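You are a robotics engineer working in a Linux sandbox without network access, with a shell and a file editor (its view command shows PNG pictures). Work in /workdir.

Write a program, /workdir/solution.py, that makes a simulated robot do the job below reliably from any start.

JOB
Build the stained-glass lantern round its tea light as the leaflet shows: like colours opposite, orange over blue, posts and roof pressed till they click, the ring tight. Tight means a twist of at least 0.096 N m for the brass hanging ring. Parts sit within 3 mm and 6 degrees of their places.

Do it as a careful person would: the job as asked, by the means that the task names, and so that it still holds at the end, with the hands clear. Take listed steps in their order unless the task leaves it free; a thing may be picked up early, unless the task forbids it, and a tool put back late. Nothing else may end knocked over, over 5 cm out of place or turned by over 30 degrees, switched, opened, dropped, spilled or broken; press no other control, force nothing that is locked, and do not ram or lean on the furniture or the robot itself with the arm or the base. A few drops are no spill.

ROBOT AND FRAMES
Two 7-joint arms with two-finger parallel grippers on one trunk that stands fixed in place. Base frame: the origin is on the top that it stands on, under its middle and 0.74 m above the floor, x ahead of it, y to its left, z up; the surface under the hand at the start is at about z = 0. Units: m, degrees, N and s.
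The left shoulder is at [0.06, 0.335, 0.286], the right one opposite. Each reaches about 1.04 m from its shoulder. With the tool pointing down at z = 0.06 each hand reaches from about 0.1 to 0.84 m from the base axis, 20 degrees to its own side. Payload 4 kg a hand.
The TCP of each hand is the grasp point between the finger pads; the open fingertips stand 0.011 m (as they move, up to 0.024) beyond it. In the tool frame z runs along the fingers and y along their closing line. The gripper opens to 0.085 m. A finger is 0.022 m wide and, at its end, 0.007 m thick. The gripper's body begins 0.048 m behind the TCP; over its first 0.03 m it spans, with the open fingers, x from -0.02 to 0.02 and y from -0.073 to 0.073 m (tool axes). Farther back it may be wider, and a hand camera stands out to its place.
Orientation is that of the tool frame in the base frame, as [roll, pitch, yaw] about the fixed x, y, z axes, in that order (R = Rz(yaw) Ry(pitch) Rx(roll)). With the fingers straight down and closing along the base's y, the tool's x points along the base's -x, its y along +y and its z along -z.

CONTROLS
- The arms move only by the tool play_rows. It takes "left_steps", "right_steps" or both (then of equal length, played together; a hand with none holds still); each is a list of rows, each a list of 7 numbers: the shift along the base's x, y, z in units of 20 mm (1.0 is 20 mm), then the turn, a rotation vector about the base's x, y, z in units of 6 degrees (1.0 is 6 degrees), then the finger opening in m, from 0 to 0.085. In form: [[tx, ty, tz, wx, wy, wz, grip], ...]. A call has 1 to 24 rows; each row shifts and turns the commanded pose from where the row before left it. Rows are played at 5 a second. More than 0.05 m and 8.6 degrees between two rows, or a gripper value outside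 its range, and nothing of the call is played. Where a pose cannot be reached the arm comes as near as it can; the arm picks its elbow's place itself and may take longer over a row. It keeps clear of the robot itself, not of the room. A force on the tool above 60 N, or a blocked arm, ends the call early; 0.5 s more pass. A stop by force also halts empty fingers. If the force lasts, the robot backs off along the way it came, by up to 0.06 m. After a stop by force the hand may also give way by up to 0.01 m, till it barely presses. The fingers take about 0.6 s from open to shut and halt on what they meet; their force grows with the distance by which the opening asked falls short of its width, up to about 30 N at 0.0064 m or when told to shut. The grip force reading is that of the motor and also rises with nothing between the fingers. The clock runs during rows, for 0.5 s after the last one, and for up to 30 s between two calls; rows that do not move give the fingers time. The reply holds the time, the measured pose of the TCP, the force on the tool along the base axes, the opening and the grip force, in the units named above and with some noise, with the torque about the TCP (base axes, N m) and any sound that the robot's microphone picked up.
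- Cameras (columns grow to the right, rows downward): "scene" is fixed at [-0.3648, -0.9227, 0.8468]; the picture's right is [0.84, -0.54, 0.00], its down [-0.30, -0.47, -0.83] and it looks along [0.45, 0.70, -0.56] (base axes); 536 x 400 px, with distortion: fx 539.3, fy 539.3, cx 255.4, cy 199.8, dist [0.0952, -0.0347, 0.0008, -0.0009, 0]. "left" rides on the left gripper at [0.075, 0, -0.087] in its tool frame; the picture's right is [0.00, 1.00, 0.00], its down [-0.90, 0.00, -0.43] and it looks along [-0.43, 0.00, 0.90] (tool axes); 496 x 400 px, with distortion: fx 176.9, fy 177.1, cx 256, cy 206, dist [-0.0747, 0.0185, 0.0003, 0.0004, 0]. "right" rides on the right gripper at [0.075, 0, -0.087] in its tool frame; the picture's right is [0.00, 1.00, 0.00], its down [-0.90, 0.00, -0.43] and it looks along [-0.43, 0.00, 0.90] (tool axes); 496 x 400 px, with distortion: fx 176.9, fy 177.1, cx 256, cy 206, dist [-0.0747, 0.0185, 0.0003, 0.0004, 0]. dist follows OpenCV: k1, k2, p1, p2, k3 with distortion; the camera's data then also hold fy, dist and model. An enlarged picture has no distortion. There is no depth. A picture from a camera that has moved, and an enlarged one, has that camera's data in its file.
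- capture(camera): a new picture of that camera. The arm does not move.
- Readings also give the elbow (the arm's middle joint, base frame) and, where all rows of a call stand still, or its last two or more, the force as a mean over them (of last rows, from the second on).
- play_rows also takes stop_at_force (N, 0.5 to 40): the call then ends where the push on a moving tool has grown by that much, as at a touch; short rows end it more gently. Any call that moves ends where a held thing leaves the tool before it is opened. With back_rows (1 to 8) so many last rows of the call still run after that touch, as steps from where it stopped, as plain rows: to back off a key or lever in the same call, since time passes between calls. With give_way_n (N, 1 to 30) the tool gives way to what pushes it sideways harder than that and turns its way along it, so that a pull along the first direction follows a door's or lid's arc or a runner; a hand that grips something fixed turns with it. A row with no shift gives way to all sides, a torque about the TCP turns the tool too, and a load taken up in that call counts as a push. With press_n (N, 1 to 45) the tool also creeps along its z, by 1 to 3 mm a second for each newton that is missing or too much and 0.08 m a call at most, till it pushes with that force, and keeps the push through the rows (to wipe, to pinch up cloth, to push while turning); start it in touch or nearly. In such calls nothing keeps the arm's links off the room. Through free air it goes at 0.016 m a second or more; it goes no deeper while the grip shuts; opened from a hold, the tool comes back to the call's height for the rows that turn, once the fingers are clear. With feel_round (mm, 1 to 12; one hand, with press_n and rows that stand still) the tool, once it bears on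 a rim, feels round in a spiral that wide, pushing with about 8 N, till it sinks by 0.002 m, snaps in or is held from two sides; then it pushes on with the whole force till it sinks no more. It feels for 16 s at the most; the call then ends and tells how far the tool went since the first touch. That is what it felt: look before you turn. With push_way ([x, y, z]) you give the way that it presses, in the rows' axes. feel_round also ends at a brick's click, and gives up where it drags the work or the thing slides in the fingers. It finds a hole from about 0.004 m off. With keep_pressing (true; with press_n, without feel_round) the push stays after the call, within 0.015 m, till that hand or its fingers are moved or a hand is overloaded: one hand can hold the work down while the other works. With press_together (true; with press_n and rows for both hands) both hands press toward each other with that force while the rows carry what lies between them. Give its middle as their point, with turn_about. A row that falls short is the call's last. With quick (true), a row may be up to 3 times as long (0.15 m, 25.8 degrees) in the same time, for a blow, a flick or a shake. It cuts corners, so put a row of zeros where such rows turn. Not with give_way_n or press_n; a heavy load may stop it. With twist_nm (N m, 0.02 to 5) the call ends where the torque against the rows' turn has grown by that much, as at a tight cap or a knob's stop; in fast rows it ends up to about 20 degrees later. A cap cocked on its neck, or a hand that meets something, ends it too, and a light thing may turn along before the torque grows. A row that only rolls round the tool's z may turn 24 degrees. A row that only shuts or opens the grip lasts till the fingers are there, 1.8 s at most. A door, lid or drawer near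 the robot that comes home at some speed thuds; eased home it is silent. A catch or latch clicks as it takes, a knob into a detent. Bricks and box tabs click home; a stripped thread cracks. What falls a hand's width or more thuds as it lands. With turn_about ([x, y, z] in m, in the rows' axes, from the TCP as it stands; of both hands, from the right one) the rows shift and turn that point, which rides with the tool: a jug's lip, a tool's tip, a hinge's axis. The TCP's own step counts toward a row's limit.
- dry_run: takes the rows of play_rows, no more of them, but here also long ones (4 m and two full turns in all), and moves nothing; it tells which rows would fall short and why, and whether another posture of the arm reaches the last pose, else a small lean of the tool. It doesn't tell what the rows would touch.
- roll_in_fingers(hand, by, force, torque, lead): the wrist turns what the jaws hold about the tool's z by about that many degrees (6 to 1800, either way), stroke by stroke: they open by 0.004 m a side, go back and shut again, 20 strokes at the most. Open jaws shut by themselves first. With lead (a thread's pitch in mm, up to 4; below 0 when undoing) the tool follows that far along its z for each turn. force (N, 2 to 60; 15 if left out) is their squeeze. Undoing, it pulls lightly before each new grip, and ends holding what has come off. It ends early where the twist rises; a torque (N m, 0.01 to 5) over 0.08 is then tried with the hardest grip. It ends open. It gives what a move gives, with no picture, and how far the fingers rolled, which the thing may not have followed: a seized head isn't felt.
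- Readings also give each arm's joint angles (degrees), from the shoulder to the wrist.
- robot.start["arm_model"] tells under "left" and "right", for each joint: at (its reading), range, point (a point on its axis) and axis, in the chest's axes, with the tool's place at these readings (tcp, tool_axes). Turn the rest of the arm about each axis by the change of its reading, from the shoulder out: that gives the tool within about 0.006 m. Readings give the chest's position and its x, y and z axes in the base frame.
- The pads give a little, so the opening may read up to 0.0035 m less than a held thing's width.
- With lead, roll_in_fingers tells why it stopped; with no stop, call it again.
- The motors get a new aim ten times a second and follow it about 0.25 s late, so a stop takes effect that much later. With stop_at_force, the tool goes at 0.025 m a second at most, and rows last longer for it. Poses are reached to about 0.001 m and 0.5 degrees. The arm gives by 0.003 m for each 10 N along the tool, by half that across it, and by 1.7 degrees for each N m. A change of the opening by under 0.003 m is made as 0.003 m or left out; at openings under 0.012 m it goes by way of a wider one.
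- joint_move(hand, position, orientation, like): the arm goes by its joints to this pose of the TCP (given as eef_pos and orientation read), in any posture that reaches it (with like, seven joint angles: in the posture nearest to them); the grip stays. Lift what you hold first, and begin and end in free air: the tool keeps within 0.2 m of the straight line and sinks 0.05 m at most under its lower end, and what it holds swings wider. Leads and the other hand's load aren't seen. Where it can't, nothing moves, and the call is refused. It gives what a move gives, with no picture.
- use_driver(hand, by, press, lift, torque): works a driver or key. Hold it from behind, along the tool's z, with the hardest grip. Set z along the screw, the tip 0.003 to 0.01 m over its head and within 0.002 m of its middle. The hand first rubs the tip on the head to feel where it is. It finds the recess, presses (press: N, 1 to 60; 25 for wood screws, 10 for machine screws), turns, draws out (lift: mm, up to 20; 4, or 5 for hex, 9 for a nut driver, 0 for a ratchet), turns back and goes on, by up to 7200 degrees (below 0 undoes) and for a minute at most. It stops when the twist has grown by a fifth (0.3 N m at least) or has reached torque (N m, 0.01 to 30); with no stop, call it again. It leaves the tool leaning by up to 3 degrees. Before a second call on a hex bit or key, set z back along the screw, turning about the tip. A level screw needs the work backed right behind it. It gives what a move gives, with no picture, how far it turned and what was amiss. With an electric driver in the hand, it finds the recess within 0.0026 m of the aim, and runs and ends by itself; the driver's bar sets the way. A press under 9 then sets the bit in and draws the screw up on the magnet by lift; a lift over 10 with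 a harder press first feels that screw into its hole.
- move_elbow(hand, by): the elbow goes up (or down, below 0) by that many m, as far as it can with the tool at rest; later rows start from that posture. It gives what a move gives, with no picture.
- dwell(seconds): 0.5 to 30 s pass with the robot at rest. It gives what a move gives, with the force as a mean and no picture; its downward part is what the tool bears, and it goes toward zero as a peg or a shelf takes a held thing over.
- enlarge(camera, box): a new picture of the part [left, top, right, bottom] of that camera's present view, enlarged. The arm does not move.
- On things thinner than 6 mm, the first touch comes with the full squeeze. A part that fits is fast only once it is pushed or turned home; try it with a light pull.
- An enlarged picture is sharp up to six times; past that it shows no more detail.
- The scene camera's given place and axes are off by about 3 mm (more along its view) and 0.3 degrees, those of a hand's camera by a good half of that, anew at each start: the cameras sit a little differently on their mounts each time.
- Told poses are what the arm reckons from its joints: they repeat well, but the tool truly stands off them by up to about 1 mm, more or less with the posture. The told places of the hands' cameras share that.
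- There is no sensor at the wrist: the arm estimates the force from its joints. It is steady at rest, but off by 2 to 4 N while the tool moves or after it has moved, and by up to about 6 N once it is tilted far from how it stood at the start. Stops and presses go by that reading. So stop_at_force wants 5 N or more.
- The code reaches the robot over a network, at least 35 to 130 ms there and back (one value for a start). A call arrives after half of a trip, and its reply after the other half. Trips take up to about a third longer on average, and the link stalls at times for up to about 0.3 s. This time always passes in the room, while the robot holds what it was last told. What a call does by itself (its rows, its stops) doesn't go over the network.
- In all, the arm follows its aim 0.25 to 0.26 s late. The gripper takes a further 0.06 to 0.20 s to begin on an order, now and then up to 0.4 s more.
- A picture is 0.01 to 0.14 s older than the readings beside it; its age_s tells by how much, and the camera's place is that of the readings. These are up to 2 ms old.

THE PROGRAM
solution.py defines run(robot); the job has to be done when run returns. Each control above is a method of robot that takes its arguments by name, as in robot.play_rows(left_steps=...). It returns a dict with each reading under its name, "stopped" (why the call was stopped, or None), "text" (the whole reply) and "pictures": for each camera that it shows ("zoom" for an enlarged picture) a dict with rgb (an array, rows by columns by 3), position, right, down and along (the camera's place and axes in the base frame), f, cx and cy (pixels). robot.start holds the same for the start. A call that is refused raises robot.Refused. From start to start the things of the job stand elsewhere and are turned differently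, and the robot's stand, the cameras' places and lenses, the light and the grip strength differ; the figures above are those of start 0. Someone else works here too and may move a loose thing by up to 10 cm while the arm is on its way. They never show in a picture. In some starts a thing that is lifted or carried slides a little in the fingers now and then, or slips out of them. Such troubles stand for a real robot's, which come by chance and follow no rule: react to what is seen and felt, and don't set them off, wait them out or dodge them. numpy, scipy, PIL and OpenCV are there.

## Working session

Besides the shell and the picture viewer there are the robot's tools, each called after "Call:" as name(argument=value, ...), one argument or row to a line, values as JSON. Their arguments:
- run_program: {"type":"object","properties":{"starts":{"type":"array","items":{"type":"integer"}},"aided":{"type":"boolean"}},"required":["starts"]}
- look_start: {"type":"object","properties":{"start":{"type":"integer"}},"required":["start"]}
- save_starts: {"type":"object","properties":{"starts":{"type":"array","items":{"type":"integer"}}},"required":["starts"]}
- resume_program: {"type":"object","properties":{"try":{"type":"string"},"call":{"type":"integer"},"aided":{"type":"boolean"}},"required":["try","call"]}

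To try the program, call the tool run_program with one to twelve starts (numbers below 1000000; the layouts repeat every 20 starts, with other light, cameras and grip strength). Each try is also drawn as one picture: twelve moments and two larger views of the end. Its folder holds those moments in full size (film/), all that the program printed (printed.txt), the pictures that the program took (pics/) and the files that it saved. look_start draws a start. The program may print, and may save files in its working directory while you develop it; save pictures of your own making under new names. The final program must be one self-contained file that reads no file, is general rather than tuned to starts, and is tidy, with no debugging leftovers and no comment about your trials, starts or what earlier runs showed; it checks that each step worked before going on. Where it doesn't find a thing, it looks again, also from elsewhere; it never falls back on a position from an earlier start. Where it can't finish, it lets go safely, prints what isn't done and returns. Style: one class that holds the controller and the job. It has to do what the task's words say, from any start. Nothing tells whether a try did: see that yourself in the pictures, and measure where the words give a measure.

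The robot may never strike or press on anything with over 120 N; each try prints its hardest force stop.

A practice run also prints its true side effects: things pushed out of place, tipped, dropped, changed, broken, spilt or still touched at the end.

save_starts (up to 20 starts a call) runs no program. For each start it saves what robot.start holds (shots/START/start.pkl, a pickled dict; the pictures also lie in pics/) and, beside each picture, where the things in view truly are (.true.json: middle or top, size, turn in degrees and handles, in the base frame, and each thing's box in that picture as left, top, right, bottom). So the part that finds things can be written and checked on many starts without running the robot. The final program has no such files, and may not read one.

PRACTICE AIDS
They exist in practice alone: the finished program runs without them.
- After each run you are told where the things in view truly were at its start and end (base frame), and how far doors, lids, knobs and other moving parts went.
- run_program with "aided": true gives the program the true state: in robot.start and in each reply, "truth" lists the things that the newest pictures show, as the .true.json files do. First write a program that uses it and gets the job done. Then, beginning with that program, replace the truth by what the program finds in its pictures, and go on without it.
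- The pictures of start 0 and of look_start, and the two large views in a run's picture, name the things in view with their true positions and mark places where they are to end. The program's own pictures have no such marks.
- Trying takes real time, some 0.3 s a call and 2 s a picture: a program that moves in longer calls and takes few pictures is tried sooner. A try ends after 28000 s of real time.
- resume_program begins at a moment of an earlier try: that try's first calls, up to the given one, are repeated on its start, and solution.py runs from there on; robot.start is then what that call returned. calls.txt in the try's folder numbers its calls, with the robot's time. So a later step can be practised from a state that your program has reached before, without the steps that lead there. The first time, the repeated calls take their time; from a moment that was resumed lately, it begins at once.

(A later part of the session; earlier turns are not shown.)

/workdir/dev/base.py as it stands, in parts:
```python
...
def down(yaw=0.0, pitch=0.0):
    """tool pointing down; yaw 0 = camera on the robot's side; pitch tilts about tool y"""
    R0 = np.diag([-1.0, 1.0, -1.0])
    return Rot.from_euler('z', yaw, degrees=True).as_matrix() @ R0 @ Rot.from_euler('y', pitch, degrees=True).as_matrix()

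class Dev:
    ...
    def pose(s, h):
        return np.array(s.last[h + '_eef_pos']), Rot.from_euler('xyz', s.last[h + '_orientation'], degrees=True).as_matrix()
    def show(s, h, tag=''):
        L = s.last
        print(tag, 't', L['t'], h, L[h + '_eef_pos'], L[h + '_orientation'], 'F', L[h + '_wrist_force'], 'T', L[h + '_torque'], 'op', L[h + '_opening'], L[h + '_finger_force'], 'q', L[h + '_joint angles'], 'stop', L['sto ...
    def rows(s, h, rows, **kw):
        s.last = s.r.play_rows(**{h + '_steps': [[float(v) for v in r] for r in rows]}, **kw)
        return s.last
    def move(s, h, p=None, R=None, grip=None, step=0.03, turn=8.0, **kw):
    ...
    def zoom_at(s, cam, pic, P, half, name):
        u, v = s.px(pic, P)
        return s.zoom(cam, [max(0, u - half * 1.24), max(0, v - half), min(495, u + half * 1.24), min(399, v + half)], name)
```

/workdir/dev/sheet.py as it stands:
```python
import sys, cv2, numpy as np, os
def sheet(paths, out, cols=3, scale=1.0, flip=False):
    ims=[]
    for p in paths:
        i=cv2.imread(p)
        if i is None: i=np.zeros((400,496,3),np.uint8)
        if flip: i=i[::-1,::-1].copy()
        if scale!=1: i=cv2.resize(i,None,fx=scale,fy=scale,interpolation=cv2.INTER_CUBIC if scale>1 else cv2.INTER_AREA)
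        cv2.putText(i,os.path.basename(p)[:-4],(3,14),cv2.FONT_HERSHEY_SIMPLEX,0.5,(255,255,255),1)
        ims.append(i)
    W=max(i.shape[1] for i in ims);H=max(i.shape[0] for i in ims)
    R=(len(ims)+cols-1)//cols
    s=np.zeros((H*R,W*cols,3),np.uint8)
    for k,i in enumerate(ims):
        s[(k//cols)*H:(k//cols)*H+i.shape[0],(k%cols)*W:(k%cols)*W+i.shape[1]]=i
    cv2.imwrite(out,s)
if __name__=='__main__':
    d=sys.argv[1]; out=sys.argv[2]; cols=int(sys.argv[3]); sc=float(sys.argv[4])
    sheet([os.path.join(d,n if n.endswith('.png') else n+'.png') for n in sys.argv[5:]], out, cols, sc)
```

```bash
cd /workdir; head -22 runs/005_start0/printed.txt | cut -c1-220; python3 dev/sheet.py runs/005_start0 pics/a.png 4 1 p0 p1 p2 p2z p3 p3z o3 o3z
```

```text
above t 4.7 right [0.2731, -0.3649, 0.1804] [-179.9, -17.9, -179.9] F [2.6, -1.0, 0.4] T [0.13, 0.39, -0.18] op 0.0405 0.0 q [-57.6, 26.9, -68.3, 121.5, 22.9, 68.6, 155.5] stop None
zero t 5.5 right [0.2729, -0.365, 0.1804] [-179.8, -17.9, -179.9] F [2.2, -1.0, -0.1] T [0.09, 0.34, -0.15] op 0.0405 0.0 q [-57.6, 26.9, -68.3, 121.5, 23.0, 68.6, 155.4] stop None
zero t 6.2 right [0.2729, -0.365, 0.1804] [-179.8, -17.9, -179.9] F [2.2, -0.9, 0.1] T [0.08, 0.33, -0.14] op 0.0405 0.2 q [-57.6, 26.9, -68.3, 121.5, 23.0, 68.6, 155.4] stop None
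+0.2x t 7.0 right [0.2729, -0.365, 0.1804] [-179.8, -17.9, -179.9] F [2.3, -1.0, 0.0] T [0.09, 0.35, -0.15] op 0.0405 0.1 q [-57.6, 26.9, -68.3, 121.5, 23.0, 68.6, 155.4] stop None
+0.2x t 7.8 right [0.2729, -0.365, 0.1804] [-179.8, -17.9, -179.9] F [2.1, -1.0, -0.2] T [0.1, 0.33, -0.16] op 0.0405 0.1 q [-57.6, 26.9, -68.3, 121.5, 23.0, 68.6, 155.4] stop None
+0.2x t 8.5 right [0.2738, -0.3656, 0.1806] [-179.8, -17.9, -179.9] F [1.9, -0.9, 0.0] T [0.03, 0.32, -0.16] op 0.0405 0.2 q [-57.5, 27.0, -68.2, 121.4, 23.0, 68.7, 155.5] stop None
+0.2y t 9.3 right [0.2743, -0.3647, 0.1805] [-179.8, -17.9, -179.9] F [1.8, -1.1, 0.0] T [0.04, 0.25, -0.19] op 0.0405 0.1 q [-57.2, 27.0, -68.1, 121.3, 23.0, 68.7, 155.3] stop None
+0.2y t 10.1 right [0.2743, -0.3647, 0.1805] [-179.8, -17.9, -179.9] F [1.7, -1.0, -0.1] T [0.03, 0.23, -0.18] op 0.0405 0.0 q [-57.3, 27.1, -68.1, 121.3, 23.0, 68.7, 155.3] stop None
+0.2y t 10.8 right [0.2743, -0.3647, 0.1805] [-179.8, -17.9, -179.9] F [1.7, -1.2, -0.1] T [0.04, 0.24, -0.19] op 0.0405 0.0 q [-57.3, 27.1, -68.1, 121.3, 23.0, 68.7, 155.3] stop None
again t 11.6 right [0.2724, -0.365, 0.1803] [180.0, -18.3, 179.7] F [2.1, 0.4, 0.5] T [-0.18, 0.3, -0.09] op 0.0405 0.0 q [-57.5, 27.3, -68.0, 121.3, 22.7, 68.9, 155.3] stop None
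again t 12.4 right [0.2732, -0.365, 0.1793] [179.8, -17.6, -179.8] F [2.4, 0.4, 0.2] T [-0.19, 0.35, 0.0] op 0.0405 0.1 q [-58.1, 27.0, -68.5, 121.7, 22.9, 68.1, 155.8] stop None
at t 14.8 right [0.2771, -0.3649, 0.1251] [-179.8, -18.1, -179.9] F [1.6, 0.9, 1.4] T [-0.15, 0.09, 0.17] op 0.0405 0.0 q [-49.9, 34.1, -60.7, 125.5, 30.5, 60.1, 148.3] stop None
at t 15.6 right [0.278, -0.3658, 0.1251] [179.8, -17.7, 179.6] F [1.4, 1.2, 0.2] T [-0.29, 0.17, 0.07] op 0.0405 0.1 q [-50.8, 34.0, -61.0, 125.5, 30.3, 59.8, 148.7] stop None
shut t 16.8 right [0.278, -0.3658, 0.1251] [179.8, -17.7, 179.7] F [1.4, 1.0, 0.2] T [-0.29, 0.15, 0.06] op 0.0161 29.9 q [-50.8, 34.0, -61.0, 125.6, 30.3, 59.8, 148.6] stop None
lift t 18.2 right [0.2775, -0.3641, 0.1446] [-179.7, -17.9, 180.0] F [0.8, 1.9, -1.8] T [-0.27, 0.06, -0.09] op 0.0161 29.8 q [-52.2, 31.6, -63.5, 124.1, 27.8, 63.1, 150.5] stop None
lift t 19.6 right [0.277, -0.3655, 0.2551] [180.0, -18.0, -179.9] F [2.4, 0.1, -1.2] T [-0.04, 0.2, -0.14] op 0.0161 29.9 q [-68.6, 24.8, -83.0, 112.4, 19.4, 83.4, 157.1] stop None
([0.272, -0.365, 0.203], -90.0, 0)
over t 24.9 right [0.2783, -0.0082, 0.1411] [179.9, -18.0, 179.6] F [0.4, -0.1, 0.0] T [-0.18, -0.15, -0.05] op 0.0161 29.8 q [11.2, 44.4, -56.5, 100.0, 22.4, 63.2, 106.1] stop None
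([0.273, -0.008, 0.089], -90.0, 0)
 t 31.0 left [0.3005, 0.1289, 0.1203] [-180.0, -0.2, 179.7] F [0.0, 1.8, 1.3] T [-0.03, -0.11, -0.24] op 0.0851 0.1 q [-2.6, 30.0, -57.0, 124.9, 36.8, 44.1, 101.4] stop None
t: 33.3
left_eef_pos: [0.3005, 0.1297, 0.1198]
```

View /workdir/pics/a.png

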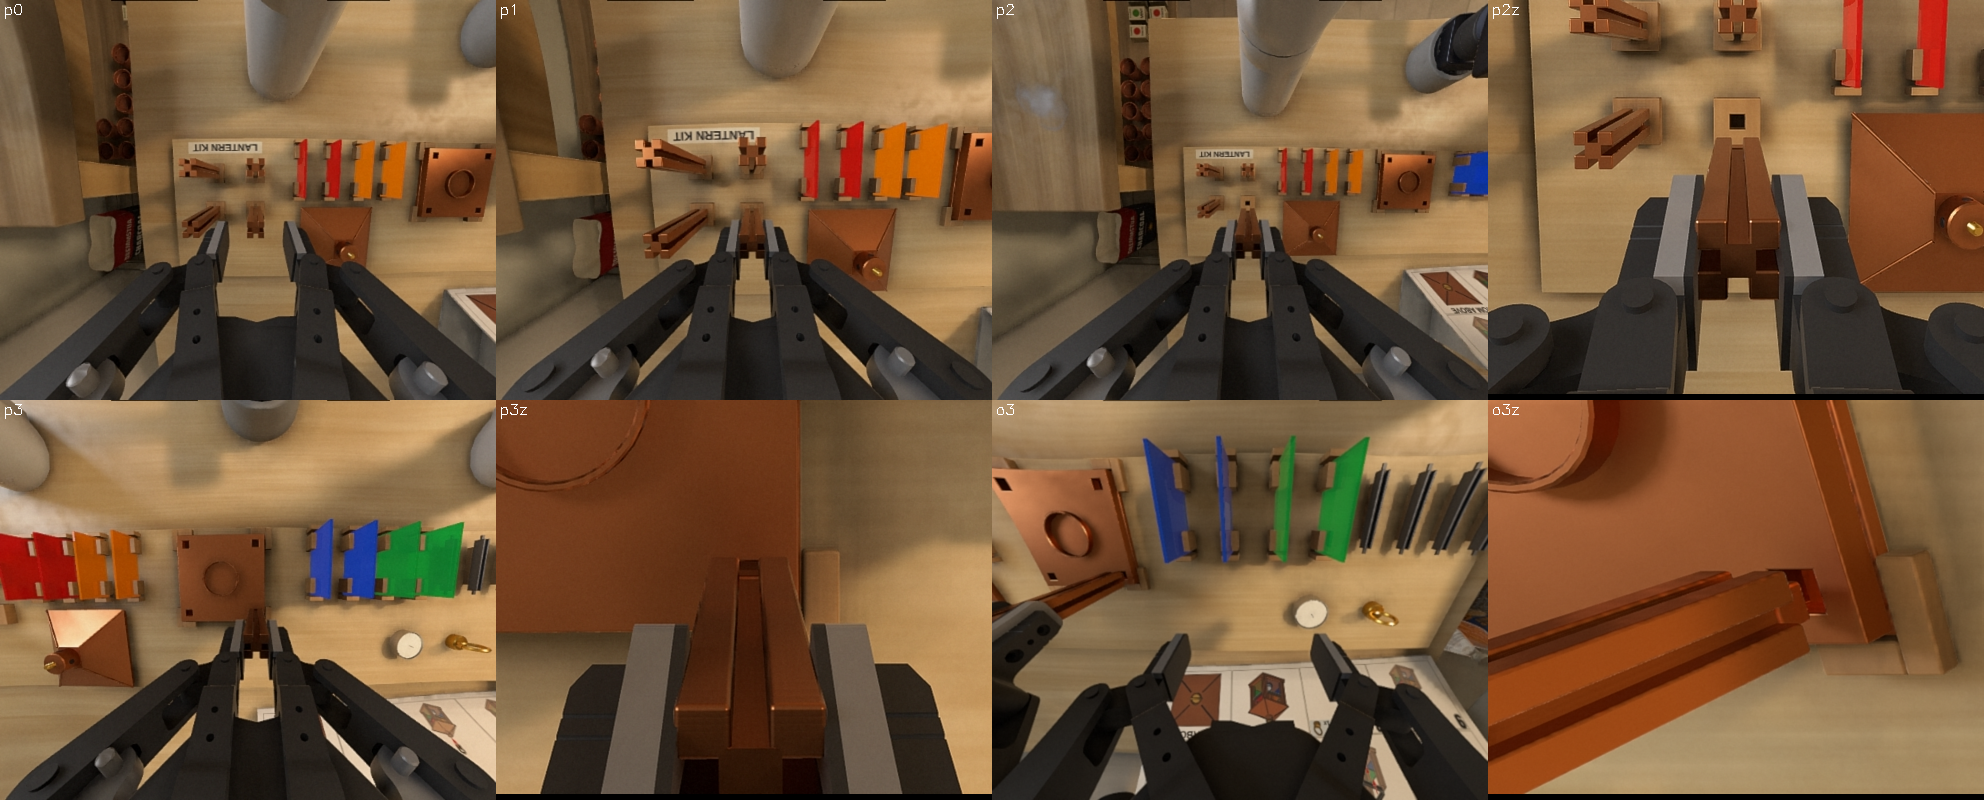

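```bash
cd /workdir && cat > dev/e4.py <<'EOF'
def run(robot):
    d = Dev(robot)
    d.move('left', [0.38, 0.3, 0.33], down(0, 0))
    h = 'right'
    cp, cR = d.pose(h)
    st = {'p': cp, 'R': cR}
    def go(p=None, R=None, n=None, tag='', tail=0, **kw):
        p = st['p'] if p is None else np.array(p, float); R = st['R'] if R is None else R
        dp = p - st['p']; w = np.degrees(Rot.from_matrix(R @ st['R'].T).as_rotvec())
        n = n or int(max(1, np.ceil(np.linalg.norm(dp) / 0.03), np.ceil(np.linalg.norm(w) / 8)))
        d.rows(h, [list(dp / n / 0.02) + list(w / n / 6) + [0.003]] * n + [[0] * 6 + [0.003]] * tail, **kw)
        st['p'], st['R'] = p, R
        rep(tag)
    def rep(tag):
        mp, mR = d.pose(h)
        e = (mp - st['p']) * 1000; w = np.degrees(Rot.from_matrix(mR @ st['R'].T).as_rotvec())
        tip = (mp + mR[:, 2] * 0.07 - st['p'] - st['R'][:, 2] * 0.07) * 1000
        print(f"{tag:10s} t {d.last['t']:6.1f} cmd", np.round(st['p'] * 1000, 1), 'e', np.round(e, 1), 'w', np.round(w, 2), 'tip', np.round(tip, 1), 'F', d.last[h + '_wrist_force'])
    Z = np.array([0, 0, 1e-3]); X = np.array([1e-3, 0, 0]); Y = np.array([0, 1e-3, 0])
    for yaw, pitch in [(0, 18), (-90, 0)]:
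        P = np.array([0.231, -0.05, 0.2])
        go(P + 40 * Z, down(yaw, pitch), tag='go')
        go(P, tag='down40')
        go(P, tag='still')
        d.last = robot.dwell(seconds=3); rep('dwell')
        for i in range(3):
            go(P + 8 * Z, tag='up8'); go(P, n=3, tag='down8')
        for i in range(1, 5):
            go(P + 8 * Z + 0.3 * i * X, tag='up8'); go(P + 0.3 * i * X, n=3, tag='down8 x')
        for i in range(1, 5):
            go(P + 8 * Z + 0.3 * i * Y, tag='up8'); go(P + 0.3 * i * Y, n=3, tag='down8 y')
        go(P + 10 * Z, tag='up10')
        for i in range(9, -1, -1):
            go(P + i * Z, tag='step1')
        for i in range(3):
            go(P + 8 * Z, tag='up8'); go(P, n=4, tag='down8 sf', stop_at_force=6)
        for i in range(2):
            go(P + 8 * Z, tag='up8'); go(P, n=12, tag='down8 slow')
EOF
cat dev/base.py dev/e4.py > solution.py
```

```text
(no output)
```

Call:
run_program(
  starts=[0],
  aided=true,
)

```text
start 0: the program ran to its end; ended at 106 s after 95 calls; force stops 0; side effects: none; picture: runs/006_start0/film.png
truly, at the start (base frame, m): white tea light middle [0.32, 0.2, 0.023], turned -90.0 degrees; tall blue pane middle [0.213, 0.065, 0.045], turned 0.0 degrees; grey glazing bar middle [0.213, 0.245, 0.028], turned 0.0 degrees; short orange pane middle [0.213, -0.165, 0.035], turned 0.0 degrees; tall blue pane middle [0.213, 0.11, 0.045], turned 0.0 degrees; grey glazing bar middle [0.213, 0.285, 0.028], turned 0.0 degrees; short orange pane middle [0.213, -0.21, 0.035], turned 0.0 degrees; tall green pane middle [0.213, 0.155, 0.045], turned 0.0 degrees; grey glazing bar middle [0.213, 0.325, 0.028], turned 0.0 degrees; short red pane middle [0.213, -0.255, 0.035], turned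 0.0 degrees; tall green pane middle [0.213, 0.2, 0.045], turned 0.0 degrees; grey glazing bar middle [0.213, 0.365, 0.028], turned 0.0 degrees; short red pane middle [0.213, -0.3, 0.035], turned 0.0 degrees; grooved lantern post middle [0.273, -0.365, 0.073], turned -90.0 degrees; grooved lantern post middle [0.273, -0.425, 0.073], turned -90.0 degrees; grooved lantern post middle [0.217, -0.365, 0.073], turned -90.0 degrees
truly, at the end (base frame, m): white tea light middle [0.32, 0.2, 0.023], turned -90.0 degrees; tall blue pane middle [0.213, 0.065, 0.045], turned 0.0 degrees; grey glazing bar middle [0.213, 0.245, 0.028], turned 0.0 degrees; short orange pane middle [0.213, -0.165, 0.035], turned 0.0 degrees; tall blue pane middle [0.213, 0.11, 0.045], turned 0.0 degrees; grey glazing bar middle [0.213, 0.285, 0.028], turned 0.0 degrees; short orange pane middle [0.213, -0.21, 0.035], turned 0.0 degrees; tall green pane middle [0.213, 0.155, 0.045], turned 0.0 degrees; grey glazing bar middle [0.213, 0.325, 0.028], turned 0.0 degrees; short red pane middle [0.213, -0.255, 0.035], turned 0.0 degrees; tall green pane middle [0.213, 0.2, 0.045], turned 0.0 degrees; grey glazing bar middle [0.213, 0.365, 0.028], turned 0.0 degrees; short red pane middle [0.213, -0.3, 0.035], turned 0.0 degrees; grooved lantern post middle [0.273, -0.365, 0.073], turned -90.0 degrees; grooved lantern post middle [0.273, -0.425, 0.073], turned -90.0 degrees; grooved lantern post middle [0.217, -0.365, 0.073], turned -90.0 degrees
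.6, 0.9, 0.6]
up10       t   84.3 cmd [231. -50. 210.] e [-1.  -0.8 -3.9] w [-0.   0.   0.1] tip [-1.  -0.8 -3.9] F [1.9, 0.9, -1.1]
step1      t   85.0 cmd [231. -50. 209.] e [-0.7 -0.2 -4. ] w [-0.   0.1  0.1] tip [-0.8 -0.2 -4. ] F [2.6, 0.4, -0.5]
step1      t   85.8 cmd [231. -50. 208.] e [-0.9 -0.4 -4. ] w [-0.   0.1  0.1] tip [-1.  -0.4 -4. ] F [1.7, 0.8, -0.2]
step1      t   86.6 cmd [231. -50. 207.] e [-0.8 -0.3 -4. ] w [-0.   0.1  0.1] tip [-0.9 -0.3 -4. ] F [1.6, 1.0, 0.4]
step1      t   87.3 cmd [231. -50. 206.] e [-0.4  0.3 -4.2] w [-0.   0.1  0.1] tip [-0.5  0.3 -4.2] F [2.2, 0.6, 0.5]
step1      t   88.1 cmd [231. -50. 205.] e [-0.5  0.1 -3.6] w [-0.   0.1  0.1] tip [-0.6  0.1 -3.6] F [2.4, 1.2, 0.5]
step1      t   88.9 cmd [231. -50. 204.] e [-0.5  0.  -3.5] w [-0.   0.1  0.1] tip [-0.6 -0.  -3.5] F [2.7, 1.9, 0.8]
step1      t   89.6 cmd [231. -50. 203.] e [-0.5 -0.1 -3.7] w [-0.   0.1  0.1] tip [-0.6 -0.1 -3.7] F [2.9, 2.2, 1.1]
step1      t   90.4 cmd [231. -50. 202.] e [-0.5  0.1 -4. ] w [-0.   0.1  0.1] tip [-0.6  0.1 -4. ] F [2.9, 2.3, 0.9]
step1      t   91.2 cmd [231. -50. 201.] e [-0.6  0.  -4. ] w [-0.   0.1  0.1] tip [-0.7 -0.  -4. ] F [3.0, 2.4, -0.1]
step1      t   91.9 cmd [231. -50. 200.] e [-0.6 -0.1 -3.9] w [-0.   0.1  0.1] tip [-0.7 -0.1 -3.9] F [3.2, 2.7, 1.0]
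up8        t   92.7 cmd [231. -50. 208.] e [-0.4  0.  -3.4] w [-0.   0.   0.1] tip [-0.4  0.  -3.4] F [2.4, 2.7, -0.3]
down8 sf   t   94.1 cmd [231. -50. 200.] e [-0.7 -0.3 -3.7] w [-0.   0.1  0.1] tip [-0.8 -0.3 -3.7] F [2.2, 1.3, 2.0]
up8        t   94.9 cmd [231. -50. 208.] e [-0.6 -0.4 -3.8] w [-0.   0.   0.1] tip [-0.6 -0.4 -3.8] F [1.8, 0.5, -0.3]
down8 sf   t   96.2 cmd [231. -50. 200.] e [-0.2  0.2 -3.7] w [-0.   0.1  0.1] tip [-0.3  0.2 -3.7] F [1.6, 0.4, 1.4]
up8        t   97.0 cmd [231. -50. 208.] e [-0.6 -0.2 -3.6] w [-0.   0.   0.1] tip [-0.6 -0.2 -3.6] F [0.3, 1.3, -0.5]
down8 sf   t   98.4 cmd [231. -50. 200.] e [-0.6 -0.6 -3.7] w [-0.   0.1  0.1] tip [-0.7 -0.6 -3.7] F [1.8, 2.5, 1.5]
up8        t   99.1 cmd [231. -50. 208.] e [-0.8 -0.6 -3.3] w [-0.   0.   0.1] tip [-0.8 -0.6 -3.3] F [3.0, 1.2, -0.1]
down8 slow t  102.1 cmd [231. -50. 200.] e [-0.1 -0.3 -3.9] w [-0.   0.1  0.1] tip [-0.2 -0.3 -3.9] F [1.7, 0.3, 2.1]
up8        t  102.9 cmd [231. -50. 208.] e [-0.2 -0.4 -4.6] w [-0.   0.   0.1] tip [-0.2 -0.4 -4.6] F [2.0, 0.9, 1.2]
down8 slow t  105.8 cmd [231. -50. 200.] e [-0.3 -0.7 -4. ] w [-0.   0.1  0.1] tip [-0.4 -0.7 -4. ] F [2.0, 0.5, 3.5]
```

```bash
cd /workdir; cut -c1-140 runs/006_start0/printed.txt | head -72
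```

```text
go         t    4.9 cmd [231. -50. 240.] e [-0.8 -0.5 -0.5] w [-0.1  -0.2  -0.17] tip [-0.6 -0.5 -0.6] F [2.3, -0.2, 1.5]
down40     t    5.8 cmd [231. -50. 200.] e [-0.7 -0.1 -0.5] w [ 0.   0.1 -0.2] tip [-0.8 -0.  -0.5] F [-0.3, 0.3, 0.8]
still      t    6.6 cmd [231. -50. 200.] e [-0.7 -0.3 -0.6] w [ 0.1  -0.   -0.23] tip [-0.7 -0.1 -0.6] F [-0.4, 0.5, 1.1]
dwell      t   10.2 cmd [231. -50. 200.] e [-0.6 -0.3 -0.5] w [ 0.1  -0.   -0.23] tip [-0.6 -0.1 -0.5] F [-0.4, 0.3, 1.2]
up8        t   10.9 cmd [231. -50. 208.] e [ 0.  -0.1 -0.3] w [ 0.1  -0.   -0.23] tip [ 0.   0.1 -0.3] F [1.1, 0.0, -0.4]
down8      t   12.1 cmd [231. -50. 200.] e [-0.6 -0.4 -0.3] w [ 0.   0.1 -0.2] tip [-0.7 -0.3 -0.3] F [1.8, 0.9, 2.5]
up8        t   12.9 cmd [231. -50. 208.] e [-0.4 -0.2 -0.1] w [ 0.1  -0.   -0.23] tip [-0.4 -0.  -0.1] F [1.3, 1.8, 0.3]
down8      t   14.0 cmd [231. -50. 200.] e [-0.6 -0.3 -0.7] w [ 0.   0.1 -0.2] tip [-0.7 -0.2 -0.7] F [1.3, 2.6, 1.7]
up8        t   14.8 cmd [231. -50. 208.] e [-0.3 -0.3 -0.3] w [ 0.1  -0.   -0.23] tip [-0.3 -0.1 -0.3] F [1.6, 2.3, -0.5]
down8      t   16.0 cmd [231. -50. 200.] e [-0.3  0.  -0.2] w [ 0.   0.1 -0.2] tip [-0.4  0.1 -0.2] F [2.0, 2.4, 1.6]
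up8        t   16.7 cmd [231.3 -50.  208. ] e [ 0.1 -0.7 -0.5] w [ 0.1  -0.   -0.23] tip [ 0.1 -0.5 -0.5] F [1.5, 2.8, 1.5]
down8 x    t   17.9 cmd [231.3 -50.  200. ] e [-0.4 -0.1 -0.5] w [ 0.   0.1 -0.2] tip [-0.5 -0.  -0.5] F [1.0, 3.2, 3.1]
up8        t   18.7 cmd [231.6 -50.  208. ] e [-0.3 -0.2 -0.7] w [ 0.1  -0.   -0.23] tip [-0.3 -0.  -0.7] F [1.9, 1.4, 0.1]
down8 x    t   19.8 cmd [231.6 -50.  200. ] e [-0.7  0.2 -0.5] w [ 0.   0.1 -0.2] tip [-0.8  0.3 -0.5] F [2.6, 0.8, 2.0]
up8        t   20.6 cmd [231.9 -50.  208. ] e [-0.3  0.  -0.6] w [ 0.1  -0.   -0.23] tip [-0.3  0.2 -0.6] F [2.0, 0.3, -0.6]
down8 x    t   21.8 cmd [231.9 -50.  200. ] e [-0.4  0.1 -0.6] w [-0.   0.  -0.2] tip [-0.4  0.2 -0.6] F [1.6, -0.7, 1.4]
up8        t   22.5 cmd [232.2 -50.  208. ] e [ 0.3 -0.5 -1. ] w [ 0.1  -0.   -0.23] tip [ 0.3 -0.3 -1. ] F [1.5, -0.5, 0.3]
down8 x    t   23.7 cmd [232.2 -50.  200. ] e [-0.3  0.1 -0.8] w [ 0.   0.1 -0.2] tip [-0.4  0.2 -0.8] F [1.1, -0.6, 1.9]
up8        t   24.5 cmd [231.  -49.7 208. ] e [-0.3 -0.7 -1.3] w [ 0.1  -0.   -0.23] tip [-0.3 -0.5 -1.3] F [2.1, -0.8, 0.3]
down8 y    t   25.6 cmd [231.  -49.7 200. ] e [-0.5 -0.5 -0.8] w [ 0.   0.1 -0.2] tip [-0.6 -0.4 -0.8] F [1.8, -0.6, 2.4]
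up8        t   26.4 cmd [231.  -49.4 208. ] e [ 0.1 -0.2 -1.1] w [ 0.1  -0.   -0.23] tip [ 0.1 -0.  -1.1] F [0.7, -1.7, 0.7]
down8 y    t   27.6 cmd [231.  -49.4 200. ] e [-0.8 -0.6 -1.2] w [ 0.   0.1 -0.2] tip [-0.9 -0.5 -1.2] F [0.6, 0.2, 3.2]
up8        t   28.3 cmd [231.  -49.1 208. ] e [ 0.1 -0.5 -1.4] w [ 0.1  -0.   -0.23] tip [ 0.1 -0.3 -1.4] F [0.3, -0.7, 1.2]
down8 y    t   29.5 cmd [231.  -49.1 200. ] e [-0.3 -0.3 -1.3] w [ 0.   0.1 -0.2] tip [-0.4 -0.2 -1.3] F [0.2, -0.3, 5.0]
up8        t   30.3 cmd [231.  -48.8 208. ] e [-0.1 -0.9 -1.5] w [ 0.1  -0.   -0.23] tip [-0.1 -0.7 -1.5] F [0.6, 0.8, 3.2]
down8 y    t   31.5 cmd [231.  -48.8 200. ] e [-0.6 -0.7 -1.3] w [ 0.   0.1 -0.2] tip [-0.7 -0.6 -1.3] F [1.0, 2.2, 5.2]
up10       t   32.3 cmd [231. -50. 210.] e [-0.9 -0.4 -1.5] w [ 0.1  -0.   -0.23] tip [-0.9 -0.2 -1.5] F [2.7, 0.9, 2.1]
step1      t   33.1 cmd [231. -50. 209.] e [-0.3 -0.1 -1.4] w [ 0.1  -0.   -0.23] tip [-0.3  0.1 -1.4] F [2.0, 0.7, 2.4]
step1      t   33.9 cmd [231. -50. 208.] e [-0.3  0.  -1.4] w [ 0.1  -0.   -0.23] tip [-0.3  0.2 -1.4] F [2.1, 1.0, 2.8]
step1      t   34.6 cmd [231. -50. 207.] e [-0.4  0.  -1.5] w [ 0.1  -0.   -0.23] tip [-0.4  0.2 -1.5] F [2.5, 0.5, 2.6]
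step1      t   35.4 cmd [231. -50. 206.] e [-0.6  0.  -1.5] w [ 0.1  -0.   -0.23] tip [-0.6  0.2 -1.5] F [3.1, 0.5, 2.4]
step1      t   36.1 cmd [231. -50. 205.] e [-0.4 -0.4 -1.6] w [ 0.1  -0.   -0.23] tip [-0.4 -0.2 -1.6] F [3.3, 0.6, 2.4]
step1      t   36.9 cmd [231. -50. 204.] e [-0.8 -0.2 -1.7] w [ 0.   0.  -0.2] tip [-0.8 -0.1 -1.7] F [3.1, 0.5, 3.4]
step1      t   37.7 cmd [231. -50. 203.] e [-0.8 -0.2 -1.6] w [ 0.   0.  -0.2] tip [-0.8 -0.1 -1.6] F [3.1, 0.8, 2.8]
step1      t   38.4 cmd [231. -50. 202.] e [-0.8 -0.3 -1.8] w [ 0.   0.  -0.2] tip [-0.8 -0.2 -1.8] F [2.9, 0.8, 3.0]
step1      t   39.2 cmd [231. -50. 201.] e [-0.8 -0.2 -1.7] w [ 0.   0.  -0.2] tip [-0.8 -0.1 -1.7] F [2.5, 0.6, 2.6]
step1      t   40.0 cmd [231. -50. 200.] e [-0.4 -0.5 -1.7] w [ 0.   0.  -0.2] tip [-0.4 -0.4 -1.7] F [2.5, 0.9, 2.4]
up8        t   40.7 cmd [231. -50. 208.] e [ 0.   0.  -1.3] w [ 0.1  -0.   -0.23] tip [ 0.   0.2 -1.3] F [3.0, 0.6, 0.9]
down8 sf   t   42.1 cmd [231. -50. 200.] e [-0.9 -0.4 -1.8] w [ 0.   0.1 -0.2] tip [-1.  -0.3 -1.8] F [3.7, 0.6, 2.6]
up8        t   42.9 cmd [231. -50. 208.] e [ 0.  -0.1 -1.1] w [ 0.1  -0.   -0.23] tip [ 0.   0.1 -1.1] F [2.8, 0.3, 0.5]
down8 sf   t   44.2 cmd [231. -50. 200.] e [-0.7 -0.1 -1.6] w [ 0.   0.1 -0.2] tip [-0.8 -0.  -1.6] F [2.0, 0.5, 2.6]
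up8        t   45.0 cmd [231. -50. 208.] e [-0.5 -0.3 -1.3] w [ 0.1  -0.   -0.23] tip [-0.5 -0.1 -1.3] F [1.6, 1.0, 0.2]
down8 sf   t   46.4 cmd [231. -50. 200.] e [-0.7 -0.1 -1.4] w [ 0.   0.1 -0.2] tip [-0.8 -0.  -1.4] F [1.2, 0.4, 2.9]
up8        t   47.1 cmd [231. -50. 208.] e [-0.3 -0.2 -1.5] w [ 0.1  -0.   -0.23] tip [-0.3 -0.  -1.5] F [1.5, -0.2, 1.1]
down8 slow t   50.1 cmd [231. -50. 200.] e [-0.6 -0.3 -1.7] w [ 0.   0.1 -0.2] tip [-0.7 -0.2 -1.7] F [-0.2, 1.2, 2.2]
up8        t   50.9 cmd [231. -50. 208.] e [ 0.   0.  -1.4] w [ 0.1  -0.   -0.23] tip [ 0.   0.2 -1.4] F [0.4, 1.3, 1.1]
down8 slow t   53.8 cmd [231. -50. 200.] e [-0.3 -0.1 -1.9] w [ 0.   0.1 -0.2] tip [-0.4 -0.  -1.9] F [0.9, 1.0, 3.1]
go         t   56.9 cmd [231. -50. 240.] e [-0.4 -0.6 -2.9] w [ 0.   0.1 -0. ] tip [-0.5 -0.6 -2.9] F [1.5, 0.0, 0.3]
down40     t   57.9 cmd [231. -50. 200.] e [-0.8 -0.3 -3.1] w [-0.1  0.1  0.1] tip [-0.9 -0.4 -3.1] F [2.2, 1.7, 0.1]
still      t   58.7 cmd [231. -50. 200.] e [-0.6 -0.3 -2.6] w [-0.   0.   0.1] tip [-0.6 -0.3 -2.6] F [2.1, 1.5, 0.2]
dwell      t   62.2 cmd [231. -50. 200.] e [-0.6 -0.3 -2.6] w [-0.   0.1  0.1] tip [-0.7 -0.3 -2.6] F [2.2, 1.5, 0.2]
up8        t   63.0 cmd [231. -50. 208.] e [-0.5 -0.6 -2.4] w [-0.   0.   0.1] tip [-0.5 -0.6 -2.4] F [2.8, 1.3, -0.8]
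down8      t   64.2 cmd [231. -50. 200.] e [ 0.1 -0.1 -2.5] w [-0.   0.1  0.1] tip [-0.  -0.1 -2.5] F [1.2, -0.1, 2.5]
up8        t   65.0 cmd [231. -50. 208.] e [-0.2 -0.2 -2.6] w [-0.   0.   0.1] tip [-0.2 -0.2 -2.6] F [0.5, -0.7, 0.0]
down8      t   66.1 cmd [231. -50. 200.] e [-0.2 -0.1 -3.4] w [-0.   0.1  0.1] tip [-0.3 -0.1 -3.4] F [0.9, 0.9, 3.3]
up8        t   66.9 cmd [231. -50. 208.] e [-0.5 -0.6 -2.7] w [-0.   0.1  0.1] tip [-0.6 -0.6 -2.7] F [0.8, 0.9, 0.6]
down8      t   68.0 cmd [231. -50. 200.] e [ 0.  -0.1 -3.4] w [-0.   0.1  0.1] tip [-0.1 -0.1 -3.4] F [1.7, 0.3, 2.2]
up8        t   68.8 cmd [231.3 -50.  208. ] e [-0.5 -0.5 -2.7] w [-0.   0.   0.1] tip [-0.5 -0.5 -2.7] F [1.9, -1.5, 0.2]
down8 x    t   70.0 cmd [231.3 -50.  200. ] e [-0.5 -0.9 -3.3] w [-0.1  0.1  0.1] tip [-0.6 -1.  -3.3] F [1.9, -0.7, 1.7]
up8        t   70.8 cmd [231.6 -50.  208. ] e [-0.4 -0.2 -3.3] w [-0.   0.   0.1] tip [-0.4 -0.2 -3.3] F [1.9, -0.3, -1.4]
down8 x    t   71.9 cmd [231.6 -50.  200. ] e [-0.2 -0.3 -2.8] w [-0.   0.1  0.1] tip [-0.3 -0.3 -2.8] F [1.2, -0.1, 2.2]
up8        t   72.7 cmd [231.9 -50.  208. ] e [-0.6 -0.3 -2.8] w [-0.   0.   0.1] tip [-0.6 -0.3 -2.8] F [1.3, 1.2, 0.7]
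down8 x    t   73.8 cmd [231.9 -50.  200. ] e [-0.4  0.2 -3.6] w [-0.   0.1  0.1] tip [-0.5  0.2 -3.6] F [1.4, 1.2, 2.7]
up8        t   74.6 cmd [232.2 -50.  208. ] e [-0.7 -0.2 -3.1] w [-0.   0.   0.1] tip [-0.7 -0.2 -3.1] F [2.5, 2.1, 0.5]
down8 x    t   75.8 cmd [232.2 -50.  200. ] e [-0.5 -0.1 -3.5] w [-0.   0.1  0.1] tip [-0.6 -0.1 -3.5] F [2.0, 2.0, 1.2]
up8        t   76.5 cmd [231.  -49.7 208. ] e [-0.3 -0.2 -3.7] w [-0.   0.1  0.1] tip [-0.4 -0.2 -3.7] F [1.4, 0.6, -1.1]
down8 y    t   77.7 cmd [231.  -49.7 200. ] e [-0.4 -0.7 -3.5] w [-0.   0.1  0.1] tip [-0.5 -0.7 -3.5] F [0.8, 0.1, 0.8]
up8        t   78.5 cmd [231.  -49.4 208. ] e [ 0.  -0.5 -3.4] w [-0.   0.   0.1] tip [ 0.  -0.5 -3.4] F [1.0, 1.3, -0.5]
down8 y    t   79.6 cmd [231.  -49.4 200. ] e [-0.4 -0.8 -3.8] w [-0.   0.1  0.1] tip [-0.5 -0.8 -3.8] F [0.7, 1.0, 1.1]
up8        t   80.4 cmd [231.  -49.1 208. ] e [-0.1 -0.4 -3.4] w [-0.   0.   0.1] tip [-0.1 -0.4 -3.4] F [-0.2, 1.5, -0.9]
down8 y    t   81.6 cmd [231.  -49.1 200. ] e [ 0.2 -0.2 -3.5] w [-0.   0.1  0.1] tip [ 0.1 -0.2 -3.5] F [-0.1, 0.1, 0.3]
up8        t   82.3 cmd [231.  -48.8 208. ] e [-0.1 -0.8 -4.1] w [-0.   0.   0.1] tip [-0.1 -0.8 -4.1] F [0.6, 0.4, -2.6]
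```

```bash
cd /workdir && cat > dev/mot.py <<'EOF'
Z = np.array([0, 0, 1.0])
class Mot(Dev):
    def __init__(s, robot):
        super().__init__(robot)
        s.aim = {h: s.pose(h) for h in ('left', 'right')}
    def go(s, h, p=None, R=None, grip=None, step=0.03, turn=8.0, k=0.6, tail=0, **kw):
        p0, R0 = s.aim[h]
        p = p0 if p is None else np.array(p, float); R = R0 if R is None else R
        if grip is not None: s.grip[h] = grip
        dp = p - p0; w = np.degrees(Rot.from_matrix(R @ R0.T).as_rotvec())
        n = int(max(1, np.ceil(np.linalg.norm(dp) / step - 1e-6), np.ceil(np.linalg.norm(w) / turn)))
        rows = [list(dp / n / 0.02) + list(w / n / 6) + [s.grip[h]]] * n + [[0] * 6 + [s.grip[h]]] * tail
        for i in range(0, len(rows), 24):
            s.rows(h, rows[i:i + 24], **kw)
            if s.last.get('heard'): print('   heard', s.last['heard'])
            if s.last['stopped']: print('   stopped', s.last['stopped']); break
        mp, mR = s.pose(h)
        if s.last['stopped'] or (k > 0 and np.linalg.norm(mp - p) > 0.003):
            if not s.last['stopped']: print('   SHORT', h, np.round((mp - p) * 1000, 1), s.last[h + '_joint angles'])
            k = 1
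        s.aim[h] = (p + k * (mp - p), Rot.from_rotvec(k * Rot.from_matrix(mR @ R.T).as_rotvec()).as_matrix() @ R)
        return s.last
    def T(s, name, near):
        T = [t for t in s.last.get('truth', []) if name in t['name']]
        if not T: return None
        t = min(T, key=lambda t: np.linalg.norm(np.array(t['centre']) - near))
        return t['centre'], t['yaw'], t['tilt']
    def fine(s, h, p, R):
        """arrive at p from above in 1 mm steps"""
        for rnd in range(4):
            for dz in ([4, 3, 2, 1, 0] if rnd == 0 else [2, 1, 0]):
                s.go(h, p + Z * dz * 1e-3, R)
            e = s.pose(h)[0] - p
            if np.hypot(*e[:2]) < 0.0003: break
        print('   fine', rnd, np.round(e * 1000, 1))
    def shot(s, h, P, half, name):
        s.go(h, tail=0, k=0.3)
        p, R = s.pose(h)
        cam = p + R @ [0.075, 0, -0.087]
        pic = {'position': cam, 'right': R[:, 1], 'down': R @ [-0.9018, 0, -0.4322], 'along': R @ [-0.4322, 0, 0.9018], 'f': 176.9, 'cx': 256, 'cy': 206, 'dist': [-0.0747, 0.0185]}
        return s.zoom_at(h, pic, P, half, name)
EOF
cat > dev/e5.py <<'EOF'
C = np.array([0.231, -0.05, 0.029])
PARK = {'left': [0.36, 0.30, 0.33], 'right': [0.38, -0.33, 0.30]}
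def uvec(yaw): return np.array([np.cos(np.radians(yaw)), np.sin(np.radians(yaw)), 0])
def place(d, h, name, foot, off, yaw, pitch, goal, gyaw, entry, seat, opening, force, tag):
    """foot: bottom middle of the part; off: (along, up) of the fingertips from the foot"""
    print('==', tag)
    R = down(yaw, pitch); R2 = down(gyaw, pitch)
    tcp = lambda f, y, R: np.array(f) + uvec(y) * off[0] + Z * off[1] - R[:, 2] * 0.024
    g = tcp(foot, yaw, R)
    p = d.aim[h][0]
    d.go(h, [p[0], p[1], max(p[2], 0.2)])
    d.go(h, [g[0], g[1], max(0.2, g[2] + 0.06)], R, grip=opening)
    d.go(h, g + Z * 0.05 + uvec(yaw) * 0.04, R)
    d.shot(h, np.array(foot) + Z * off[1], 75, tag + '_look')
    d.go(h, g + Z * 0.05, R)
    d.go(h, g + Z * 0.004, R, step=0.012); d.go(h, g + Z * 0.002, R); d.go(h, g, R)
    d.go(h, grip=0.0, k=0); d.show(h, '   shut')
    got = d.pose(h)[0] - g
    print('   grasp err', np.round(got * 1000, 1))
    d.go(h, g + Z * 0.025, R, step=0.005)
    hi = tcp([goal[0], goal[1], 0.133 + 0.02], gyaw, R2)
    d.go(h, [g[0], g[1], hi[2]], R)
    cam = R2 @ [0.075, 0, -0.087]
    d.go(h, [C[0] - cam[0], C[1] - cam[1], hi[2]], R2)
    d.shot(h, C + Z * 0.104, 80, tag + '_view')
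    d.go(h, hi, R2)
    e = tcp([goal[0], goal[1], entry], gyaw, R2) + Rot.from_euler('z', gyaw - yaw, degrees=True).apply([got[0] * 1, 0, got[2]])
    d.go(h, e + Z * 0.006, R2)
    d.shot(h, np.array([goal[0], goal[1], entry + 0.02]) - uvec(gyaw) * (0.0 if name in ('post', 'tea', 'roof') else 0.02), 60, tag + '_over')
    print('   ', d.T(name, np.array([goal[0], goal[1], entry + 0.03])))
    for dx, dy in [(0, 0), (0.6, 0), (-0.6, 0), (0, 0.6), (0, -0.6), (0.6, 0.6), (-0.6, -0.6), (0.6, -0.6), (-0.6, 0.6)]:
        q = e + np.array([dx, dy, 0]) * 1e-3
        d.fine(h, q + Z * 0.001, R2)
        d.go(h, q - Z * 0.003, R2, step=0.001, k=0)
        dz = d.pose(h)[0][2] - e[2]
        print('   entry', dx, dy, round(dz * 1000, 1), d.last[h + '_wrist_force'])
        if dz < -0.0018 or name == 'roof': break
    else:
        raise RuntimeError('no entry')
    d.go(h, q + Z * (seat - entry - 0.002), R2, step=0.004, stop_at_force=8, k=0); d.show(h, '   down')
    print('   z', round((d.pose(h)[0][2] - e[2] + entry) * 1000, 1))
    if force:
        for i in range(12):
            d.go(h, d.aim[h][0] - Z * 0.001, k=0)
            print('   z', round((d.pose(h)[0][2] - e[2] + entry) * 1000, 1), d.last[h + '_wrist_force'])
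            if d.last.get('heard') or d.last[h + '_wrist_force'][2] > force: break
    p, R = d.pose(h)
    d.go(h, p, k=0.5)
    d.go(h, grip=opening)
    d.go(h, d.aim[h][0] + Z * 0.02, step=0.005)
    d.go(h, [p[0], p[1], 0.2])
    d.go(h, [C[0] - cam[0], C[1] - cam[1], 0.2], R2)
    d.shot(h, C + Z * 0.104, 100, tag + '_after')
    print('   ', d.T(name, np.array([goal[0], goal[1], seat + 0.02])))
def park(d, h):
    p = d.aim[h][0]
    d.go(h, [p[0], p[1], 0.28]); d.go(h, PARK[h], down(0, 0))
def run(robot):
    d = Mot(robot)
    park(d, 'right')
    d.go('left', [0.34, 0.2, 0.3])
    place(d, 'left', 'tea', [0.32, 0.2, 0.015], (0, 0.007), 0, 0, C, 0, 0.034, 0.029, 0.055, 0, 'tea')
    park(d, 'left')
    for i, (f, g) in enumerate([((0.273, -0.365), (1, 1)), ((0.273, -0.425), (1, -1)), ((0.217, -0.365), (-1, 1)), ((0.217, -0.425), (-1, -1))]):
        place(d, 'right', 'post', [*f, 0.017], (-0.005, 0.083), 0, 18, C[:2] + np.array(g) * 0.042, 0, 0.029, 0.021, 0.032, 30, f'post{i}')
    park(d, 'right')
    for i, (y, g, gy) in enumerate([(0.065, (1, 0), 90), (0.11, (-1, 0), 90), (0.155, (0, -1), 0), (0.2, (0, 1), 0)]):
        place(d, 'left', 'tall', [0.213, y, 0.015], (-0.012, 0.045), 0, 18, C[:2] + np.array(g) * 0.042, gy, 0.133, 0.029, 0.016, 0, f'tall{i}')
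    for i, (y, g, gy) in enumerate([(0.245, (1, 0), 90), (0.285, (-1, 0), 90), (0.325, (0, -1), 0), (0.365, (0, 1), 0)]):
        place(d, 'left', 'bar', [0.213, y, 0.023], (-0.012, 0.0), 0, 22, C[:2] + np.array(g) * 0.042, gy, 0.130, 0.085, 0.018, 0, f'bar{i}')
    park(d, 'left')
    for i, (y, g, gy) in enumerate([(-0.165, (1, 0), -90), (-0.21, (-1, 0), -90), (-0.255, (0, 1), 0), (-0.3, (0, -1), 0)]):
        place(d, 'right', 'short', [0.213, y, 0.015], (-0.012, 0.025), 0, 20, C[:2] + np.array(g) * 0.042, gy, 0.133, 0.091, 0.016, 0, f'short{i}')
EOF
cat dev/base.py dev/mot.py dev/e5.py > solution.py
```

```text
(no output)
```

Call:
run_program(
  starts=[0],
  aided=true,
)

```text
start 0: the program ran to its end; ended at 724 s after 705 calls; force stops 0; side effects: none; picture: runs/007_start0/film.png
truly, at the start (base frame, m): white tea light middle [0.32, 0.2, 0.023], turned -90.0 degrees; tall blue pane middle [0.213, 0.065, 0.045], turned 0.0 degrees; grey glazing bar middle [0.213, 0.245, 0.028], turned 0.0 degrees; short orange pane middle [0.213, -0.165, 0.035], turned 0.0 degrees; tall blue pane middle [0.213, 0.11, 0.045], turned 0.0 degrees; grey glazing bar middle [0.213, 0.285, 0.028], turned 0.0 degrees; short orange pane middle [0.213, -0.21, 0.035], turned 0.0 degrees; tall green pane middle [0.213, 0.155, 0.045], turned 0.0 degrees; grey glazing bar middle [0.213, 0.325, 0.028], turned 0.0 degrees; short red pane middle [0.213, -0.255, 0.035], turned 0.0 degrees; tall green pane middle [0.213, 0.2, 0.045], turned 0.0 degrees; grey glazing bar middle [0.213, 0.365, 0.028], turned 0.0 degrees; short red pane middle [0.213, -0.3, 0.035], turned 0.0 degrees; grooved lantern post middle [0.273, -0.365, 0.073], turned -90.0 degrees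; grooved lantern post middle [0.273, -0.425, 0.073], turned -90.0 degrees; grooved lantern post middle [0.217, -0.365, 0.073], turned -90.0 degrees
truly, at the end (base frame, m): white tea light middle [0.231, -0.05, 0.037], turned -90.0 degrees; tall blue pane middle [0.273, -0.05, 0.059], turned 90.0 degrees; grey glazing bar middle [0.273, -0.05, 0.09], turned 90.0 degrees; short orange pane middle [0.273, -0.05, 0.111], turned -90.0 degrees; tall blue pane middle [0.189, -0.05, 0.059], turned 90.0 degrees; grey glazing bar middle [0.189, -0.05, 0.09], turned 90.0 degrees; short orange pane middle [0.189, -0.05, 0.111], turned -90.0 degrees; tall green pane middle [0.231, -0.092, 0.059], turned 0.0 degrees; grey glazing bar middle [0.231, -0.092, 0.09], turned 0.0 degrees; short red pane middle [0.231, -0.008, 0.111], turned 0.0 degrees; tall green pane middle [0.231, -0.008, 0.059], turned 0.0 degrees; grey glazing bar middle [0.231, -0.008, 0.09], turned 0.0 degrees; short red pane middle [0.231, -0.092, 0.111], turned 0.0 degrees; grooved lantern post middle [0.273, -0.008, 0.077], turned -90.0 degrees; grooved lantern post middle [0.273, -0.092, 0.077], turned -90.0 degrees; grooved lantern post middle [0.188, -0.008, 0.077], turned -90.0 degrees
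-19.7, -179.7] F [0.6, 1.0, 1.3] T [-0.05, 0.04, 0.15] op 0.0029 25.1 q [-3.8, 41.6, -51.7, 131.7, 29.1, 38.9, 110.7] stop None
   grasp err [-0.2 -0.2  0.1]
    ([0.273, -0.05, 0.16], -90.0, 0)
   fine 1 [0.1 0.  0.8]
   entry 0 0 -3.1 [1.9, 0.7, 2.0]
   down t 595.9 right [0.2732, -0.0457, 0.1386] [-180.0, -19.8, 90.0] F [0.9, 2.0, 6.3] T [-0.56, 0.34, 0.34] op 0.0029 24.7 q [3.0, 21.2, -46.0, 131.0, 3.6, 19.7, 41.7] stop None
   z 90.9
    ([0.273, -0.05, 0.111], -90.0, 0)
== short1
   shut t 613.5 right [0.2094, -0.21, 0.063] [-179.8, -20.3, 179.9] F [2.1, 2.2, -0.3] T [-0.41, 0.27, 0.15] op 0.0029 24.9 q [-10.3, 39.4, -49.2, 134.9, 28.3, 38.5, 118.5] stop None
   grasp err [0.2 0.  0.4]
    ([0.189, -0.051, 0.159], -90.0, 0)
   fine 3 [ 0.2 -0.1 -0. ]
   entry 0 0 -2.9 [1.6, -1.8, -0.4]
   heard pop, pop
   stopped stopped in row 11 (right hand): the force on the tool changed by as much as was asked; the commanded pose now lies on the row's line, as far along as the tool got
   down t 638.6 right [0.1894, -0.0465, 0.1388] [-179.7, -20.0, 89.7] F [1.6, -1.4, 2.4] T [0.08, 0.34, 0.33] op 0.0029 24.8 q [10.1, 14.6, -50.5, 140.1, 2.9, 13.4, 29.0] stop stopped in row 11 (right hand): the force on the tool changed by as much as was asked; the commanded pose now lies on the row's line, as far along as the tool got
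   z 90.8
   heard snap, snap
    ([0.189, -0.05, 0.111], -90.0, 0)
== short2
   shut t 657.3 right [0.2096, -0.2555, 0.0624] [179.8, -20.3, -179.9] F [0.9, 2.7, 0.8] T [-0.28, 0.13, 0.35] op 0.0029 25.4 q [-20.3, 39.1, -50.1, 137.8, 32.1, 39.0, 123.3] stop None
   grasp err [ 0.4 -0.5 -0.2]
    ([0.231, -0.008, 0.159], 0.0, 0)
   fine 1 [-0.  0.  0.]
   entry 0 0 -3.4 [0.3, 0.8, 1.7]
   down t 676.6 right [0.2273, -0.008, 0.138] [-179.8, -20.1, 179.7] F [3.7, 1.5, 5.8] T [-0.16, 0.49, 0.24] op 0.0029 24.6 q [14.5, 41.7, -54.9, 105.5, 17.6, 58.6, 105.0] stop None
   z 90.6
    ([0.231, -0.008, 0.111], 0.0, 0)
== short3
   shut t 693.2 right [0.2094, -0.2996, 0.0622] [180.0, -19.8, 179.8] F [0.2, 1.0, -0.8] T [-0.3, -0.05, 0.16] op 0.0029 25.1 q [-29.4, 37.9, -49.6, 139.8, 35.4, 39.8, 128.9] stop None
   grasp err [ 0.2  0.4 -0.4]
    ([0.231, -0.092, 0.159], 0.0, 0)
   fine 3 [0.1 0.3 0.6]
   entry 0 0 -4.0 [1.9, 0.4, 3.4]
   down t 717.6 right [0.2273, -0.0916, 0.138] [179.9, -19.8, -179.9] F [0.5, 0.7, 8.8] T [-0.09, 0.18, 0.18] op 0.0029 25.3 q [0.9, 36.4, -58.2, 116.8, 17.0, 55.2, 112.3] stop None
   z 90.8
    ([0.231, -0.092, 0.111], 0.0, 0)
```

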